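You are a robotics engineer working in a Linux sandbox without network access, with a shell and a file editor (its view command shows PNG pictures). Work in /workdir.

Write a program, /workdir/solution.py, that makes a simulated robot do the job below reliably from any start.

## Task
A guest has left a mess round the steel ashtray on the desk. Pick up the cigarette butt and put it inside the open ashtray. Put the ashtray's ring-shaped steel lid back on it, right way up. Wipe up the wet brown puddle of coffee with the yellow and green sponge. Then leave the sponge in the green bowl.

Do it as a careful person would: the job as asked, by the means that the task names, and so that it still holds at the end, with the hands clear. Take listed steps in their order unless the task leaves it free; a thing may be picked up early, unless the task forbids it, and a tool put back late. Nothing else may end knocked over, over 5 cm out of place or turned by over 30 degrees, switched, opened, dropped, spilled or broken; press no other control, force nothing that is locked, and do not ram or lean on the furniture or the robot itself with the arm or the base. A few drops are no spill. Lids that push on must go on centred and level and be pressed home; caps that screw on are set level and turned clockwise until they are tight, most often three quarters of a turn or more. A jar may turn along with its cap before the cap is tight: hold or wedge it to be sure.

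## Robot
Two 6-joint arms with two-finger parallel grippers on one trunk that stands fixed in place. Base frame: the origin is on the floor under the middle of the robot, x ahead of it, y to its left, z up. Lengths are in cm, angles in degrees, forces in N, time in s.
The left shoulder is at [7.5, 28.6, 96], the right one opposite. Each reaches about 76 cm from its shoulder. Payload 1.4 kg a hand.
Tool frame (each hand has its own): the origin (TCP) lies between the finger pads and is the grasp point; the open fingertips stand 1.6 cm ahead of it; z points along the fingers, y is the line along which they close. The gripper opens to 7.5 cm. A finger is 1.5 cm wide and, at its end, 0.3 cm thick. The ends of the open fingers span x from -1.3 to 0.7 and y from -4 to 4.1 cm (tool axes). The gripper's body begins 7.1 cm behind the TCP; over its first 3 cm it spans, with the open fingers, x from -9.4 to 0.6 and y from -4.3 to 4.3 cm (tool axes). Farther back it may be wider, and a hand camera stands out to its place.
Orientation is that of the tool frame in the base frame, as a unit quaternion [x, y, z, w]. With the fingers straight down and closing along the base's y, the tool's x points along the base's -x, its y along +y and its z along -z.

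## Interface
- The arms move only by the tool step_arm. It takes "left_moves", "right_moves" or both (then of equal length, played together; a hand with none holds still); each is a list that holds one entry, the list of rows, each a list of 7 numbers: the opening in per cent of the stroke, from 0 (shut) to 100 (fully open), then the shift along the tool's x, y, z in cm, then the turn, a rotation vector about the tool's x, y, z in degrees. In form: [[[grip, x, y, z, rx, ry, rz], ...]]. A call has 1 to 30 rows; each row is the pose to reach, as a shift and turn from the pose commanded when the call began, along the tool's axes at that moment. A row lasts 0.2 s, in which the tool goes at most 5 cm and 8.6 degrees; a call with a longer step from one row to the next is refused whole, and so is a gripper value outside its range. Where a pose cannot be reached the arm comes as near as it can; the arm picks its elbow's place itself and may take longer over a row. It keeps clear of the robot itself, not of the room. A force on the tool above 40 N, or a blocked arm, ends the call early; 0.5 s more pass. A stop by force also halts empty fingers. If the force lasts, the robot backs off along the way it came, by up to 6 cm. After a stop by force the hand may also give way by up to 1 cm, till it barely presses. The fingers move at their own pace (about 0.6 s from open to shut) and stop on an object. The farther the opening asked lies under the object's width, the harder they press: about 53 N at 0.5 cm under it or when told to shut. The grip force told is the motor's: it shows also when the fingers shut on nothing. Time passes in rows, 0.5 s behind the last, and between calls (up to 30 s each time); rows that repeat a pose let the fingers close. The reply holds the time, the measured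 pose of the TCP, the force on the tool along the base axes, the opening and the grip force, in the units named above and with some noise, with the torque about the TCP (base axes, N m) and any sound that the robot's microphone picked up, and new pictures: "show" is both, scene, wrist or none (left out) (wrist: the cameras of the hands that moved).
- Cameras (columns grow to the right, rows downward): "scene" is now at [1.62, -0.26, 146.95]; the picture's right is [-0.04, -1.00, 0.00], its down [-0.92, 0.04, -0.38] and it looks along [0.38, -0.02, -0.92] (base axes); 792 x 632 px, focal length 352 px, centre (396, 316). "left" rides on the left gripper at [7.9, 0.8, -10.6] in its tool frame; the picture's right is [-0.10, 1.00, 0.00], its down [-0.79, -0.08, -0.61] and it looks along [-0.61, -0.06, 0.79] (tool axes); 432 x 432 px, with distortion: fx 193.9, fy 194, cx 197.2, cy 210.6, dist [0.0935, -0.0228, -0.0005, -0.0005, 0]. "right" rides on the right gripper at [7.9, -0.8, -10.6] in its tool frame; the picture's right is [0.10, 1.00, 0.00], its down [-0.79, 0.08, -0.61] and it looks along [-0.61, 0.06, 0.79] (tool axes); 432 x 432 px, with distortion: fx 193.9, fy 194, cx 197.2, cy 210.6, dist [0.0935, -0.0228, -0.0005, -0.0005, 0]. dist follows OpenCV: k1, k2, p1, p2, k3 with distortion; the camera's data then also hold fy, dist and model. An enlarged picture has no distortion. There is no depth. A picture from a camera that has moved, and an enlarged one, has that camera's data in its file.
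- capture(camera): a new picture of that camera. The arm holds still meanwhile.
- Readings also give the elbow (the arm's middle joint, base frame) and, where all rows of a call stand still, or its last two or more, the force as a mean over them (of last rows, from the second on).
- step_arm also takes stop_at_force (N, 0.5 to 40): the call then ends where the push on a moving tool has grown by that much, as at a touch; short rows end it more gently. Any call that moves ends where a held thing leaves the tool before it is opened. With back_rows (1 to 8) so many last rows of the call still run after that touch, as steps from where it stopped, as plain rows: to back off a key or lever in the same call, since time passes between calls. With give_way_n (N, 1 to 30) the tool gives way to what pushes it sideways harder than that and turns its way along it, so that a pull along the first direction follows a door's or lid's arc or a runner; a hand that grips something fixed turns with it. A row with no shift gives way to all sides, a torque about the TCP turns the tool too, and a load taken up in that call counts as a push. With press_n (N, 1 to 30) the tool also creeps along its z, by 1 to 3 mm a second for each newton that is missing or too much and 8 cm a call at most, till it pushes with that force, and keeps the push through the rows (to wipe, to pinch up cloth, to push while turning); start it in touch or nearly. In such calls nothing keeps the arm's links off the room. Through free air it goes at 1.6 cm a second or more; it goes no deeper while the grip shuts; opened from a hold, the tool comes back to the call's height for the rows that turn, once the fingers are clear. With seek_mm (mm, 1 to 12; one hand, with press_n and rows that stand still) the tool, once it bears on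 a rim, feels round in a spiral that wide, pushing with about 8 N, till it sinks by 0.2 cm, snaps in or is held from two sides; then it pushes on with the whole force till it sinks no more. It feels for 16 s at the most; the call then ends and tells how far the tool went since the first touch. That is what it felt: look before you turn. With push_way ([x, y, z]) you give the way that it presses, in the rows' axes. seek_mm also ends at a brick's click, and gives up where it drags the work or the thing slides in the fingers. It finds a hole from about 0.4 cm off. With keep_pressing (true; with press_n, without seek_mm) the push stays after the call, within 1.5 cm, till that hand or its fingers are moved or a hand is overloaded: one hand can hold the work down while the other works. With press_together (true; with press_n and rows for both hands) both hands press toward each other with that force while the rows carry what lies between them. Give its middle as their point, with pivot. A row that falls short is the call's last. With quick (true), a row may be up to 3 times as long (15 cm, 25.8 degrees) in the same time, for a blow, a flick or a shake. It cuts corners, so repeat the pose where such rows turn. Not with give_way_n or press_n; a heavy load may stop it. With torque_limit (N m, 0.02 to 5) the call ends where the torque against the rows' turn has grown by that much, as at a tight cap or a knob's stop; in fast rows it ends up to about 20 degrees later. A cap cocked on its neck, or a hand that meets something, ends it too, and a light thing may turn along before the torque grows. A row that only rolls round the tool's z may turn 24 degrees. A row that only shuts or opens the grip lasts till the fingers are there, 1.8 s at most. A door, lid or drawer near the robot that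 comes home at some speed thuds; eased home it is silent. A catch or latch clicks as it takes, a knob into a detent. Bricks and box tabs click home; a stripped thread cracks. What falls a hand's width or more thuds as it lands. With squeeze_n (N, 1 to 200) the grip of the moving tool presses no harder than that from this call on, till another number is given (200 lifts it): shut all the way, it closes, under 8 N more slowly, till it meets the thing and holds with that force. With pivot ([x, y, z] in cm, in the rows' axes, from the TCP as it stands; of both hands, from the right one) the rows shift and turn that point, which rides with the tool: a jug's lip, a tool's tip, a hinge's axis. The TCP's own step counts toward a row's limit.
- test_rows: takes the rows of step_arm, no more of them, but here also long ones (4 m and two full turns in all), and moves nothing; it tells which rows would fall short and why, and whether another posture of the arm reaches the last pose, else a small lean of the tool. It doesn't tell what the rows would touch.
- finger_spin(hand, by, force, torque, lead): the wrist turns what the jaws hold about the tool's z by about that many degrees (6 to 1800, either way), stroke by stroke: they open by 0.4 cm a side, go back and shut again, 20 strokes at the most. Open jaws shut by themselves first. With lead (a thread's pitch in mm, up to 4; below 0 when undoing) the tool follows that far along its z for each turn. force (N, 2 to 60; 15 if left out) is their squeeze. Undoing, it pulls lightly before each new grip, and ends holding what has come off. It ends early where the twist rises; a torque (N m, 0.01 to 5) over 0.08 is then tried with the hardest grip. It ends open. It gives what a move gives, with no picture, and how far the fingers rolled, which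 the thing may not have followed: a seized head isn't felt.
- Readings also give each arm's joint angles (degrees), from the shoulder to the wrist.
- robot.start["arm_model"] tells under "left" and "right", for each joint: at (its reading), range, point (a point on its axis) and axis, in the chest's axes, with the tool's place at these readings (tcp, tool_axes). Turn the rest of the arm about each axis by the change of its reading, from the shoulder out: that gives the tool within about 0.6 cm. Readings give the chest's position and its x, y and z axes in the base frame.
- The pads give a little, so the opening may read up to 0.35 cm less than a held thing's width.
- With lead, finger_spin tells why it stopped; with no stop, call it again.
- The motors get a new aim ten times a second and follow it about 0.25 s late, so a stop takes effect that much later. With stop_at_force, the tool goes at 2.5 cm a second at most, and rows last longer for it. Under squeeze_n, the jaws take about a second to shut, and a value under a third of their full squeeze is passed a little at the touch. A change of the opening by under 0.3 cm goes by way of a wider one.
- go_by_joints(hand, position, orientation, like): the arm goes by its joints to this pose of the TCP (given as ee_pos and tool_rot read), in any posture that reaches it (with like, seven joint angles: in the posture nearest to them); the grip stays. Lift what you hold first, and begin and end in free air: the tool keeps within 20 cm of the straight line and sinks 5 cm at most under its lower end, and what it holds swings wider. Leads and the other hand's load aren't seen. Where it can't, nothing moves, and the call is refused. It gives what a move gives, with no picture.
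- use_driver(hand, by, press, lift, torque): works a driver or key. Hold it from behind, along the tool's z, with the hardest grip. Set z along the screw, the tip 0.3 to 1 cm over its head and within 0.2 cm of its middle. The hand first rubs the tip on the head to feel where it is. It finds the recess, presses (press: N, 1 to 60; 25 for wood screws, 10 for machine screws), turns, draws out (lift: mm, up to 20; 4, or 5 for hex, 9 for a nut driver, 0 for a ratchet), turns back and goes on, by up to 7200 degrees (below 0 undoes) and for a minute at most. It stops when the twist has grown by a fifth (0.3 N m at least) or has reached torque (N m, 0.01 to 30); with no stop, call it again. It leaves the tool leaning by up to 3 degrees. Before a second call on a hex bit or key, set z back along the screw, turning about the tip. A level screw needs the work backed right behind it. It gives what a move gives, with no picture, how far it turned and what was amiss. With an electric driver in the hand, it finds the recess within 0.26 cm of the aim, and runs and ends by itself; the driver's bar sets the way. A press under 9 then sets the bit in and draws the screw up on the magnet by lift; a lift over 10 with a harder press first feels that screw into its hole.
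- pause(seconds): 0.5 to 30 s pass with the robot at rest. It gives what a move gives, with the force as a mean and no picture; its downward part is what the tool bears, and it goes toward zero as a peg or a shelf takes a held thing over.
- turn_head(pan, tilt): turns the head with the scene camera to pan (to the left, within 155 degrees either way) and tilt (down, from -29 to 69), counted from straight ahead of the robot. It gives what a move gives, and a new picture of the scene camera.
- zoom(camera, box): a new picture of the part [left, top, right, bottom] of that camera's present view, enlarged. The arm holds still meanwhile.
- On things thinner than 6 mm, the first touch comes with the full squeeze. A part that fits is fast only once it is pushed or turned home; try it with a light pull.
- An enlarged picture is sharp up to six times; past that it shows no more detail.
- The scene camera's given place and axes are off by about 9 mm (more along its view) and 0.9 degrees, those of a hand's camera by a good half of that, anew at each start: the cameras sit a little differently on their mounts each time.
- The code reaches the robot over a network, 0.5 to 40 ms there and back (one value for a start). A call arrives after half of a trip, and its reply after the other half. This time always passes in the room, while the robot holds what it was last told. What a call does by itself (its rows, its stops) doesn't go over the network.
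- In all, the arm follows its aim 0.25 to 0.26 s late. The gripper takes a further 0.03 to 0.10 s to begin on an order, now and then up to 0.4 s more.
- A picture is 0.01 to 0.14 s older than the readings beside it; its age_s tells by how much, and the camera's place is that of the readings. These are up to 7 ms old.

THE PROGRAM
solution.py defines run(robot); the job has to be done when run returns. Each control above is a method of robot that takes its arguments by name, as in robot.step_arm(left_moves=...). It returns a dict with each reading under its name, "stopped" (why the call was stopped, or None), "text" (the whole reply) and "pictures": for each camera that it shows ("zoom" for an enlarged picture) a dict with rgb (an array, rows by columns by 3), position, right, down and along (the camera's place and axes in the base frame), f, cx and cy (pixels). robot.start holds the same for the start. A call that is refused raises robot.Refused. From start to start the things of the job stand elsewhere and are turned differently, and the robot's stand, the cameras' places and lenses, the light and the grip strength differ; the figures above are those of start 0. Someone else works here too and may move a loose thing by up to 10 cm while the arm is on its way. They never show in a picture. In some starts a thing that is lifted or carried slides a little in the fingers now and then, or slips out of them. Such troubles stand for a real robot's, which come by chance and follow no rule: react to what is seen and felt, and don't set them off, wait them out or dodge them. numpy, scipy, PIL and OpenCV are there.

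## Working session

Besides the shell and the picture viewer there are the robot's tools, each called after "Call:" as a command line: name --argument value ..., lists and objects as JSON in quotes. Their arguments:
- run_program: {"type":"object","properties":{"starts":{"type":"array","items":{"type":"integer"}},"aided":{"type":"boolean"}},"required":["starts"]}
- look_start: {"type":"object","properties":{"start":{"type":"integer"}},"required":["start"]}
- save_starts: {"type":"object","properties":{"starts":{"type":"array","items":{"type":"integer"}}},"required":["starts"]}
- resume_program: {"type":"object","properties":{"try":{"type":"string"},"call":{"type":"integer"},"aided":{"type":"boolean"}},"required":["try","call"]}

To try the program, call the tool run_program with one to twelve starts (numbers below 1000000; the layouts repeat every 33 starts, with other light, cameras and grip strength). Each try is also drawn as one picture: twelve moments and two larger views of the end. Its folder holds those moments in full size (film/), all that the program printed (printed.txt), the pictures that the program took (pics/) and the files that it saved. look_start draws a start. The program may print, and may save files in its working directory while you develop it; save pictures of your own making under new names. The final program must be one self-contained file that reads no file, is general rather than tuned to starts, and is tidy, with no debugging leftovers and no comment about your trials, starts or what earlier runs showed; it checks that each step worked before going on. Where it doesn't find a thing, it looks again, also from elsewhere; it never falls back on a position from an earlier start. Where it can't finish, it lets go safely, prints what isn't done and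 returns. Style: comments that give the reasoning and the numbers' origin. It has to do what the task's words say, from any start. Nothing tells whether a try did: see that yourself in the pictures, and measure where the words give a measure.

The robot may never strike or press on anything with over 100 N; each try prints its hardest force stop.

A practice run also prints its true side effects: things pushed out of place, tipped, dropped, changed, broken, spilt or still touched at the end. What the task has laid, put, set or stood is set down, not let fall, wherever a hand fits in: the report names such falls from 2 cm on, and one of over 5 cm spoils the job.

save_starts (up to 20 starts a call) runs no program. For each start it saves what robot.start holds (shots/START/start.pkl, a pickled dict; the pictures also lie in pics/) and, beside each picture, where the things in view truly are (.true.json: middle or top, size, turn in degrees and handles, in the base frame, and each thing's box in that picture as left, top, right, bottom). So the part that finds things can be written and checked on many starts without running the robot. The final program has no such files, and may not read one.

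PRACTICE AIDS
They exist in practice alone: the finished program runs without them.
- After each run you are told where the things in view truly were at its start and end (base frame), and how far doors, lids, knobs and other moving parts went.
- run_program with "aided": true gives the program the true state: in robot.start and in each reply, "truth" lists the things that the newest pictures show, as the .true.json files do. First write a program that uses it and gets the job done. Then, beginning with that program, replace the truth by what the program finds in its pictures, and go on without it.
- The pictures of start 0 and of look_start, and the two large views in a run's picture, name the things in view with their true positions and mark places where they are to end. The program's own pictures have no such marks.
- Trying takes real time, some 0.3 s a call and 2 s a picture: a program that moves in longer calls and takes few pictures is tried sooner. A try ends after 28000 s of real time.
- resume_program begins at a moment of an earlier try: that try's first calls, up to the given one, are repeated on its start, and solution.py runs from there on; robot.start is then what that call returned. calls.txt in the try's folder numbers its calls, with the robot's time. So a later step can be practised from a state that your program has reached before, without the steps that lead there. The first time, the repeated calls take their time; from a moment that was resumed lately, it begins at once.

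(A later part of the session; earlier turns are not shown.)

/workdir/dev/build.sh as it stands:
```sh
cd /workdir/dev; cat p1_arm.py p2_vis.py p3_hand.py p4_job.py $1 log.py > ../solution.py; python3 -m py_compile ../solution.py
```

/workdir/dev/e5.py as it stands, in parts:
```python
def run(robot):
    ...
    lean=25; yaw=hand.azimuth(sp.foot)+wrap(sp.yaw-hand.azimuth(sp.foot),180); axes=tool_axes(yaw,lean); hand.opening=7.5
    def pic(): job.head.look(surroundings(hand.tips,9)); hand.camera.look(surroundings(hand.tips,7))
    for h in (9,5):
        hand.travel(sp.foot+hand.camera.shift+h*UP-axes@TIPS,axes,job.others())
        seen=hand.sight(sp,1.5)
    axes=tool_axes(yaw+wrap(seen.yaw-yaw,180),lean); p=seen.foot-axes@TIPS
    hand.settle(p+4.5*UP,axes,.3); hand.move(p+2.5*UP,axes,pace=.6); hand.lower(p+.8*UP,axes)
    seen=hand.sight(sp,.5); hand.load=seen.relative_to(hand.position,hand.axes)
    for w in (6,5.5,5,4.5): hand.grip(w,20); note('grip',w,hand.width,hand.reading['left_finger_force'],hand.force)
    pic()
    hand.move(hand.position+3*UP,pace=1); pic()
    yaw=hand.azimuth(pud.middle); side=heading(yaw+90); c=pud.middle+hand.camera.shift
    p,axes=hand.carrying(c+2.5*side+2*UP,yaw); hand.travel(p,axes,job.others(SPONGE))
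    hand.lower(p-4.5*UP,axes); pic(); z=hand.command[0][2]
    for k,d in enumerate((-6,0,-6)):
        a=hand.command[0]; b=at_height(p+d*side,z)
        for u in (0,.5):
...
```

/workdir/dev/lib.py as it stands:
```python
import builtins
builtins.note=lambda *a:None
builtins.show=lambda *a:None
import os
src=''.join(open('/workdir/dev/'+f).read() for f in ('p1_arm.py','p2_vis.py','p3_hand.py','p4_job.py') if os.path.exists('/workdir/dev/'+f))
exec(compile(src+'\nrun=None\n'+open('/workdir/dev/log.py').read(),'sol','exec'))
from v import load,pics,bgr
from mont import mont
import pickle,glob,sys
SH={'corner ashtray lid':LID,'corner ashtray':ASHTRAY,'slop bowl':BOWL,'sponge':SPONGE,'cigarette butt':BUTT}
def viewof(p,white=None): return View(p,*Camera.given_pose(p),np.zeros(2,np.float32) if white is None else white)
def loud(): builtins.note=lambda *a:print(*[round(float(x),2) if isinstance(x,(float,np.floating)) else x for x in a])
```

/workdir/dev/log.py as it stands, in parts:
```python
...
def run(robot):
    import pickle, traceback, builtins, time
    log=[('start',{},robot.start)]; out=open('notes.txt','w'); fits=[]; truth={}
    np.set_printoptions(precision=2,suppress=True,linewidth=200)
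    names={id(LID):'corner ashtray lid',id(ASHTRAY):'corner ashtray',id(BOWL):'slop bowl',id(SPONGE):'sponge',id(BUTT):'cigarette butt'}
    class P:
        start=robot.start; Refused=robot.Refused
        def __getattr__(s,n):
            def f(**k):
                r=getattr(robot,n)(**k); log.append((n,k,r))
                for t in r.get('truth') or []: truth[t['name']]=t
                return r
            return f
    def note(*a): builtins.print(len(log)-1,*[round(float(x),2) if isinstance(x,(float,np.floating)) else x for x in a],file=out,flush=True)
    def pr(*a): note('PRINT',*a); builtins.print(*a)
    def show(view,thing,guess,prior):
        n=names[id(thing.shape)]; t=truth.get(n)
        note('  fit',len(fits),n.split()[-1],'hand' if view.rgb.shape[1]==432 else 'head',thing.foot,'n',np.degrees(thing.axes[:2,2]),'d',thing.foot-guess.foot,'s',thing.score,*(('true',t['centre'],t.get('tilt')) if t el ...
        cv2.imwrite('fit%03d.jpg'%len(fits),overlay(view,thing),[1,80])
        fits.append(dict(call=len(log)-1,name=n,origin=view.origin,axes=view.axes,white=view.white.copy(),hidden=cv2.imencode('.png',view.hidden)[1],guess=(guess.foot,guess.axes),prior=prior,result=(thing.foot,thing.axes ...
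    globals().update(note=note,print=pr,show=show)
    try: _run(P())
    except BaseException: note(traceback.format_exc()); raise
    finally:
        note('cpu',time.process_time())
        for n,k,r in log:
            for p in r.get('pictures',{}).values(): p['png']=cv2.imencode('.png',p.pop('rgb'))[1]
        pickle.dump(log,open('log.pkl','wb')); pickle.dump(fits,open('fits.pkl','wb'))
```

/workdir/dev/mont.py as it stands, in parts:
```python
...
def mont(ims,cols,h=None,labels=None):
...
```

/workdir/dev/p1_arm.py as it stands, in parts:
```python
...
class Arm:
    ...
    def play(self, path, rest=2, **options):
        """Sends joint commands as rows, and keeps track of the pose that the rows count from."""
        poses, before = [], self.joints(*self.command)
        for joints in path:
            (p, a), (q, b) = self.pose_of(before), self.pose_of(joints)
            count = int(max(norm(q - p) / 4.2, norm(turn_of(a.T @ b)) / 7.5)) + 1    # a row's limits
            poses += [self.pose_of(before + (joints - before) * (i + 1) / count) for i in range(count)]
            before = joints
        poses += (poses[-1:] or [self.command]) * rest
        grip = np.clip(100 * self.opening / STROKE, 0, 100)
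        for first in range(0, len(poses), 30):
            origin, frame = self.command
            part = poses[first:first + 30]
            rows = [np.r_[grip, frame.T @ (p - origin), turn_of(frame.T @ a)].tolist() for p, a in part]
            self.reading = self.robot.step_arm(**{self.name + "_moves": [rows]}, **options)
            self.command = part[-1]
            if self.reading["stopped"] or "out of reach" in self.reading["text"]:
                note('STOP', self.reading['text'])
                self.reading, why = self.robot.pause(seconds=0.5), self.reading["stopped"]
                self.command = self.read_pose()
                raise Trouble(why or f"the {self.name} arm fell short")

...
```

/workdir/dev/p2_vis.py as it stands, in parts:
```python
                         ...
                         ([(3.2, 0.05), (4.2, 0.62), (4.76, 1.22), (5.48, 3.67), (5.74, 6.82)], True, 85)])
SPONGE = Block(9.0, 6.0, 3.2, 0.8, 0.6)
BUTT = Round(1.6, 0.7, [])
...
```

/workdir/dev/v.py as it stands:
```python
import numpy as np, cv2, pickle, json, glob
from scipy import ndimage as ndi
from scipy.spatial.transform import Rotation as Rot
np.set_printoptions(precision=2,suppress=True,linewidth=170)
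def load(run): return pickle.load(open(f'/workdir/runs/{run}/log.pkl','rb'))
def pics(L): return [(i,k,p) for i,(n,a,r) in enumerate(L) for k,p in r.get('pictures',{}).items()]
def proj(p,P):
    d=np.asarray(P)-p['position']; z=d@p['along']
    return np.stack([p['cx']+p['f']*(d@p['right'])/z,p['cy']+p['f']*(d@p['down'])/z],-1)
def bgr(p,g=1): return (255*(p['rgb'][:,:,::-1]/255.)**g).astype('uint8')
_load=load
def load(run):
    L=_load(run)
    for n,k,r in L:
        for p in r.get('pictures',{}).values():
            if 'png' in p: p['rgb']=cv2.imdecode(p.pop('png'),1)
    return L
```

View /workdir/dev/a.png

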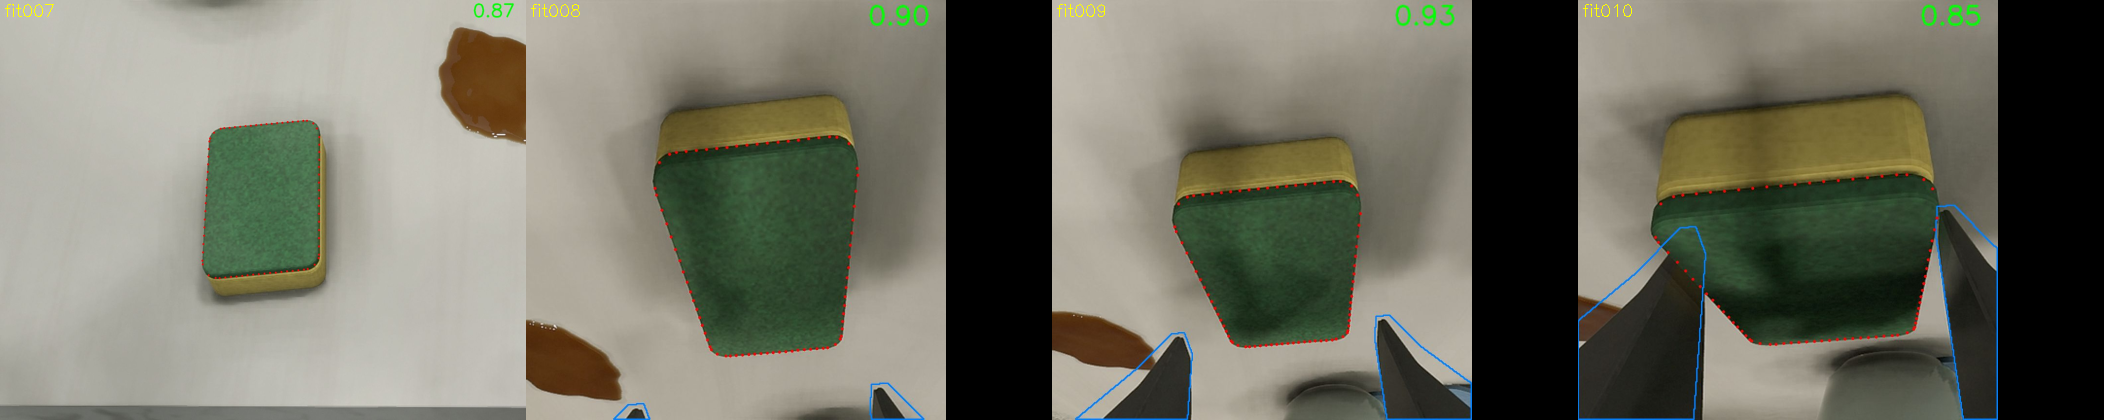

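```bash
cd /workdir/dev; sed -i 's/SPONGE = Block(9.0, 6.0, 3.2, 0.8, 0.6)/SPONGE = Block(9.4, 6.3, 3.3, 0.8, 0.6)/' p2_vis.py; sed -i 's/for w in (6,5.5,5,4.5): hand.grip(w,20)/for w in (4,): hand.grip(w,20)/' e5.py
python3 - <<'E'
s=open('/workdir/dev/log.py').read()
s=s.replace("except BaseException: note(traceback.format_exc()); raise","except Exception as e: note(traceback.format_exc()); builtins.print('CRASH',repr(e))")
open('/workdir/dev/log.py','w').write(s)
s=open('/workdir/dev/p1_arm.py').read()
s=s.replace("note('STOP', self.reading['text'])","note('STOP', self.reading['text'].splitlines()[-1], self.width, self.force)")
open('/workdir/dev/p1_arm.py','w').write(s)
E
sh build.sh e5.py
```

```text
(no output)
```

Call:
run_program --starts '[12,14]' --aided true

```text
start 12: the program ran to its end; ended at 38 s after 37 calls; force stops 0; side effects: sponge is still touched; sponge was laid on the spill, not wiped over it; picture: runs/008_start12/film.png
truly, at the start (base frame, cm): cigarette butt middle [39.3, -37.2, 75.4], turned 6.0 degrees; corner ashtray middle [59.3, -16.1, 76.7], turned 110.0 degrees; corner ashtray lid middle [40.4, -7.1, 75.7], turned 44.0 degrees; sponge middle [37.4, 19.7, 76.6]; slop bowl middle [55.4, 25.3, 78.5], turned -41.0 degrees
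truly, at the end (base frame, cm): cigarette butt middle [39.3, -37.2, 75.4], turned 6.0 degrees; corner ashtray middle [59.3, -16.1, 76.7], turned 110.0 degrees; corner ashtray lid middle [40.4, -7.1, 75.7], turned 44.0 degrees; sponge middle [37.4, 19.7, 76.6]; slop bowl middle [55.4, 25.3, 78.5], turned -41.0 degrees; middle desk drawer middle [53.0, -1.5, 63.8], slid to 0.0 (shut 0.0, open 29.0); yellow flask middle [8.7, -60.7, 82.8], turned 180.0 degrees; left desk drawer middle [53.0, 51.3, 63.8], slid to 0.0 (shut 0.0, open 29.0); cleaning cloth middle [73.8, 30.2, 75.5], its own corners [[62.8, 39.6, 75.3], [63.8, 18.6, 75.7], [77.1, 27.9, 75.9], [83.3, 41.6, 75.5]], 88% lying open
truly, parts that move: left desk drawer slides from 0 (shut) to 290 (open) mm: 0 at the start, 0 to 0 on the way, 0 at the end; middle desk drawer slides from 0 (shut) to 290 (open) mm: 0 at the start, 0 to 0 on the way, 0 at the end
CRASH Trouble('stopped in row 2 (left hand): the held thing left the tool; the commanded pose is now the measured one')

start 14: the program ran to its end; ended at 115 s after 113 calls; force stops 0; side effects: none; picture: runs/008_start14/film.png
truly, at the start (base frame, cm): cigarette butt middle [44.9, -19.0, 75.4], turned -91.0 degrees; corner ashtray middle [57.5, -11.0, 76.7], turned 99.0 degrees; corner ashtray lid middle [41.3, -6.0, 75.7], turned 167.0 degrees; sponge middle [39.6, 18.6, 76.6]; slop bowl middle [60.9, 23.6, 78.7], turned 9.0 degrees; flask cap middle [3.7, -55.7, 92.6], turned 180.0 degrees; yellow flask middle [3.7, -55.7, 82.8], turned 180.0 degrees; crumpled tissue middle [1.4, -63.4, 73.9], its own corners [[-0.3, -59.6, 76.3], [3.9, -59.4, 73.8], [4.9, -65.7, 75.7], [1.1, -66.8, 77.2]], 55% lying open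; talc bottle middle [-2.4, -65.9, 78.3], turned -130.0 degrees; middle desk drawer middle [48.0, 3.5, 63.8], slid to 0.0 (shut 0.0, open 29.0); right desk drawer middle [48.4, -36.2, 64.1], slid to 0.0 (shut 0.0, open 29.0)
truly, at the end (base frame, cm): cigarette butt middle [44.9, -19.0, 75.4], turned -91.0 degrees; corner ashtray middle [57.5, -11.0, 76.7], turned 99.0 degrees; corner ashtray lid middle [41.3, -6.0, 75.7], turned 167.0 degrees; sponge middle [60.9, 23.8, 79.8]; slop bowl middle [60.9, 23.9, 78.7], turned 4.0 degrees; yellow flask middle [3.7, -55.7, 82.8], turned 180.0 degrees; crumpled tissue middle [1.4, -63.4, 73.9], its own corners [[-0.3, -59.6, 76.3], [3.9, -59.4, 73.8], [4.9, -65.7, 75.7], [1.1, -66.8, 77.2]], 55% lying open; right desk drawer middle [48.4, -36.2, 64.1], slid to 0.0 (shut 0.0, open 29.0); talc bottle middle [-2.4, -65.9, 78.3], turned -130.0 degrees
truly, parts that move: middle desk drawer slides from 0 (shut) to 290 (open) mm: 0 at the start, 0 to 0 on the way, 0 at the end; right desk drawer slides from 0 (shut) to 290 (open) mm: 0 at the start, 0 to 0 on the way, 0 at the end; left desk drawer slides from 0 (shut) to 290 (open) mm: 0 at the start, 0 to 0 on the way, 0 at the end; surface cleaner bottle trigger turns from 0 (shut) to 20 (open) degrees: -0 at the start, -0 to -0 on the way, -0 at the end
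```

```bash
cd /workdir/runs; for s in 12 14; do grep -v 'butt?\|tip \|head\|sight' 008_start$s/notes.txt | cut -c1-130 | sed '/Traceback/,$d'; done
```

```text
9 advance 2.04
22 mount left [-0.56  0.02 -0.3  -0.15  0.01  0.09] [ 0.42  0.09 -0.3   0.01 -0.7  -0.21  0.6   0.18]
24   fit 8 sponge hand [38.21 18.78 75.52] n [-3.24  1.62] d [-0.87 -0.38  0.52] s 0.9 true [37.4, 19.7, 76.6] None
27   fit 9 sponge hand [37.89 18.79 75.46] n [-3.38  0.61] d [-0.32  0.01 -0.06] s 0.92 true [37.4, 19.7, 76.6] None
29    lower 79.32 [-0.16  0.05 79.19] [0.27 1.   2.05]
30    lower 79.02 [-0.15  0.03 78.97] [0.68 0.61 2.11]
31    lower 78.72 [-0.14  0.01 78.63] [0.43 0.49 2.7 ]
32    lower 78.42 [-0.14  0.04 78.3 ] [0.28 0.38 2.22]
33    lower 78.12 [-0.12  0.01 78.05] [0.45 0.79 2.39]
34    lower 77.82 [-0.23  0.05 77.67] [0.2  0.22 2.2 ]
35   fit 10 sponge hand [37.57 18.8  75.35] n [-4.09  0.31] d [-0.32  0.01 -0.12] s 0.8 true [37.4, 19.7, 76.6] None
36 STOP stopped in row 2 (left hand): the held thing left the tool; the commanded pose is now the measured one 4.39 [-0.48  0.68  
9 advance -1.11
22 mount left [-0.23  0.68  0.64  0.06  0.19  0.13] [ 0.25 -0.25 -0.19 -0.29 -0.19  0.04  0.21  0.47]
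24   fit 8 sponge hand [39.48 18.46 74.94] n [1.95 0.27] d [ 0.33  0.54 -0.06] s 0.91 true [39.6, 18.6, 76.6] None
27   fit 9 sponge hand [39.58 18.63 74.86] n [1.65 0.08] d [ 0.1   0.17 -0.08] s 0.91 true [39.6, 18.6, 76.6] None
30    lower 78.6 [-0.25  0.02 78.62] [-0.31 -0.6   2.01]
31    lower 78.3 [-0.21 -0.   78.4 ] [-0.02 -0.81  2.33]
32    lower 78.0 [-0.23  0.03 78.12] [-0.65 -0.31  2.22]
33    lower 77.7 [-0.15 -0.   77.74] [-0.02 -0.47  2.48]
34    lower 77.4 [-0.1   0.02 77.45] [ 0.22 -0.46  2.78]
35    lower 77.1 [-0.11  0.06 77.13] [ 0.43 -0.8   2.03]
36   fit 10 sponge hand [39.73 18.64 74.75] n [ 0.72 -0.02] d [ 0.15  0.01 -0.11] s 0.82 true [39.6, 18.6, 76.6] None
37 grip 4 4.06 7.8 [-0.58 -0.44  1.95]
44    lower 79.04 [-0.23  0.02 78.9 ] [-5.38  2.39  1.04]
45    lower 78.74 [-0.21 -0.01 78.66] [-4.24  2.11  1.51]
46    lower 78.44 [-0.09 -0.07 78.43] [-0.8   0.32  1.25]
47    lower 78.14 [-0.01 -0.07 78.18] [-2.59  1.21  2.05]
48    lower 77.84 [ 0.02 -0.11 77.92] [-1.07  0.59  1.85]
49    lower 77.54 [ 0.14 -0.16 77.76] [ 0.64 -0.13  2.01]
50    lower 77.24 [ 0.19 -0.19 77.47] [-0.46 -0.07  2.12]
51    lower 76.94 [ 0.22 -0.19 77.36] [-1.83  1.15  3.07]
52    lower 76.64 [ 0.25 -0.21 77.24] [-0.21  0.01  3.62]
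53    lower 76.34 [ 0.31 -0.21 77.14] [-0.95  0.57  4.49]
56 wipe [-0.38 -2.1  -2.06] [1.9 0.4 2.8] [ 0.61 -2.16  0.64]
57 wipe [-1.69 -4.78 -2.02] [0.  1.8 3.7] [-0.   -2.6   0.66]
60 wipe [-1.25 -4.04 -2.06] [ 0.9 -2.4  2.6] [-2.35 -1.18 -0.68]
61 wipe [ 0.22 -1.53 -2.07] [-2.6 -1.   2.2] [-2.8  -1.21 -0.91]
64 wipe [-0.2  -2.31 -2.06] [1.8 1.2 2.2] [-0.19 -2.55  0.5 ]
65 wipe [-1.55 -4.67 -2.09] [-1.1  4.   2.2] [ 0.13 -2.98  0.72]
74   fit 11 bowl hand [61.1  23.95 75.36] n [-0.94 -2.98] d [-0.18  0.16  0.61] s 0.74 true [60.9, 23.6, 78.7] 3
78    lower 84.36 [-0.26 -0.03 84.66] [ 0.6  -0.4   0.95]
79    lower 84.06 [-0.18 -0.05 84.57] [ 1.57 -0.23  1.32]
80    lower 83.76 [-0.16 -0.06 84.3 ] [ 0.05 -0.55  1.74]
81    lower 83.46 [-0.1  -0.04 84.22] [-2.1  -0.42  1.77]
82    lower 83.16 [-0.02 -0.03 84.12] [ 0.   -0.19  2.74]
83    lower 82.86 [-0.07 -0.02 83.79] [-3.7  -0.45  1.93]
84    lower 82.56 [-0.   -0.   83.61] [ 1.04 -0.61  2.69]
85    lower 82.26 [-0.07 -0.02 83.2 ] [ 1.48 -0.66  2.64]
86    lower 81.96 [-0.05 -0.05 82.85] [ 0.21 -0.55  2.56]
87    lower 81.66 [-0.03 -0.03 82.6 ] [ 0.01 -0.44  2.48]
88    lower 81.36 [ 0.01 -0.05 82.29] [ 0.21 -0.74  2.47]
89    lower 81.06 [-0.01 -0.07 82.01] [-0.19 -0.49  2.76]
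90    lower 80.76 [-0.   -0.06 81.78] [-0.38 -0.22  2.46]
91    lower 80.46 [-0.02 -0.12 81.39] [-2.45  0.06  2.34]
92    lower 80.16 [ 0.03 -0.09 81.27] [-1.14 -0.22  2.68]
93    lower 79.86 [ 0.02 -0.09 81.03] [-0.55 -0.56  3.23]
94    lower 79.56 [ 0.04 -0.09 80.86] [-1.11 -0.26  3.29]
95    lower 79.26 [ 0.14 -0.12 80.62] [0.42 0.07 3.71]
96    lower 78.96 [ 0.16 -0.08 80.31] [ 1.7  -0.87  3.04]
97    lower 78.66 [ 0.18 -0.14 80.18] [-2.93 -0.27  3.81]
98    lower 78.36 [ 0.22 -0.11 79.98] [-2.45 -0.09  3.99]
99    lower 78.06 [ 0.25 -0.11 79.77] [-1.45 -0.39  4.46]
100    lower 77.76 [ 0.32 -0.14 79.51] [-2.69  0.29  4.04]
101    lower 77.46 [ 0.39 -0.14 79.28] [-0.72 -0.23  4.62]
102    lower 77.16 [ 0.41 -0.17 79.12] [-2.41  0.15  4.78]
113 cpu 6.88
```

```bash
cd /workdir/dev; cat > zs.py <<'E'
from lib import *
run,a,b,cam,cols,h=sys.argv[1],int(sys.argv[2]),int(sys.argv[3]),sys.argv[4],int(sys.argv[5]),int(sys.argv[6])
L=load(run); P=[(i,p) for i,k,p in pics(L) if a<=i<=b and k=='zoom' and (cam=='all' or (L[i][1]['camera']=='scene')==(cam=='scene'))]
cv2.imwrite('/workdir/dev/a.png',mont([bgr(p,.8) for i,p in P],cols,h,[i for i,p in P]))
E
python3 zs.py 008_start14 38 120 all 6 250
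```

```text
(no output)
```

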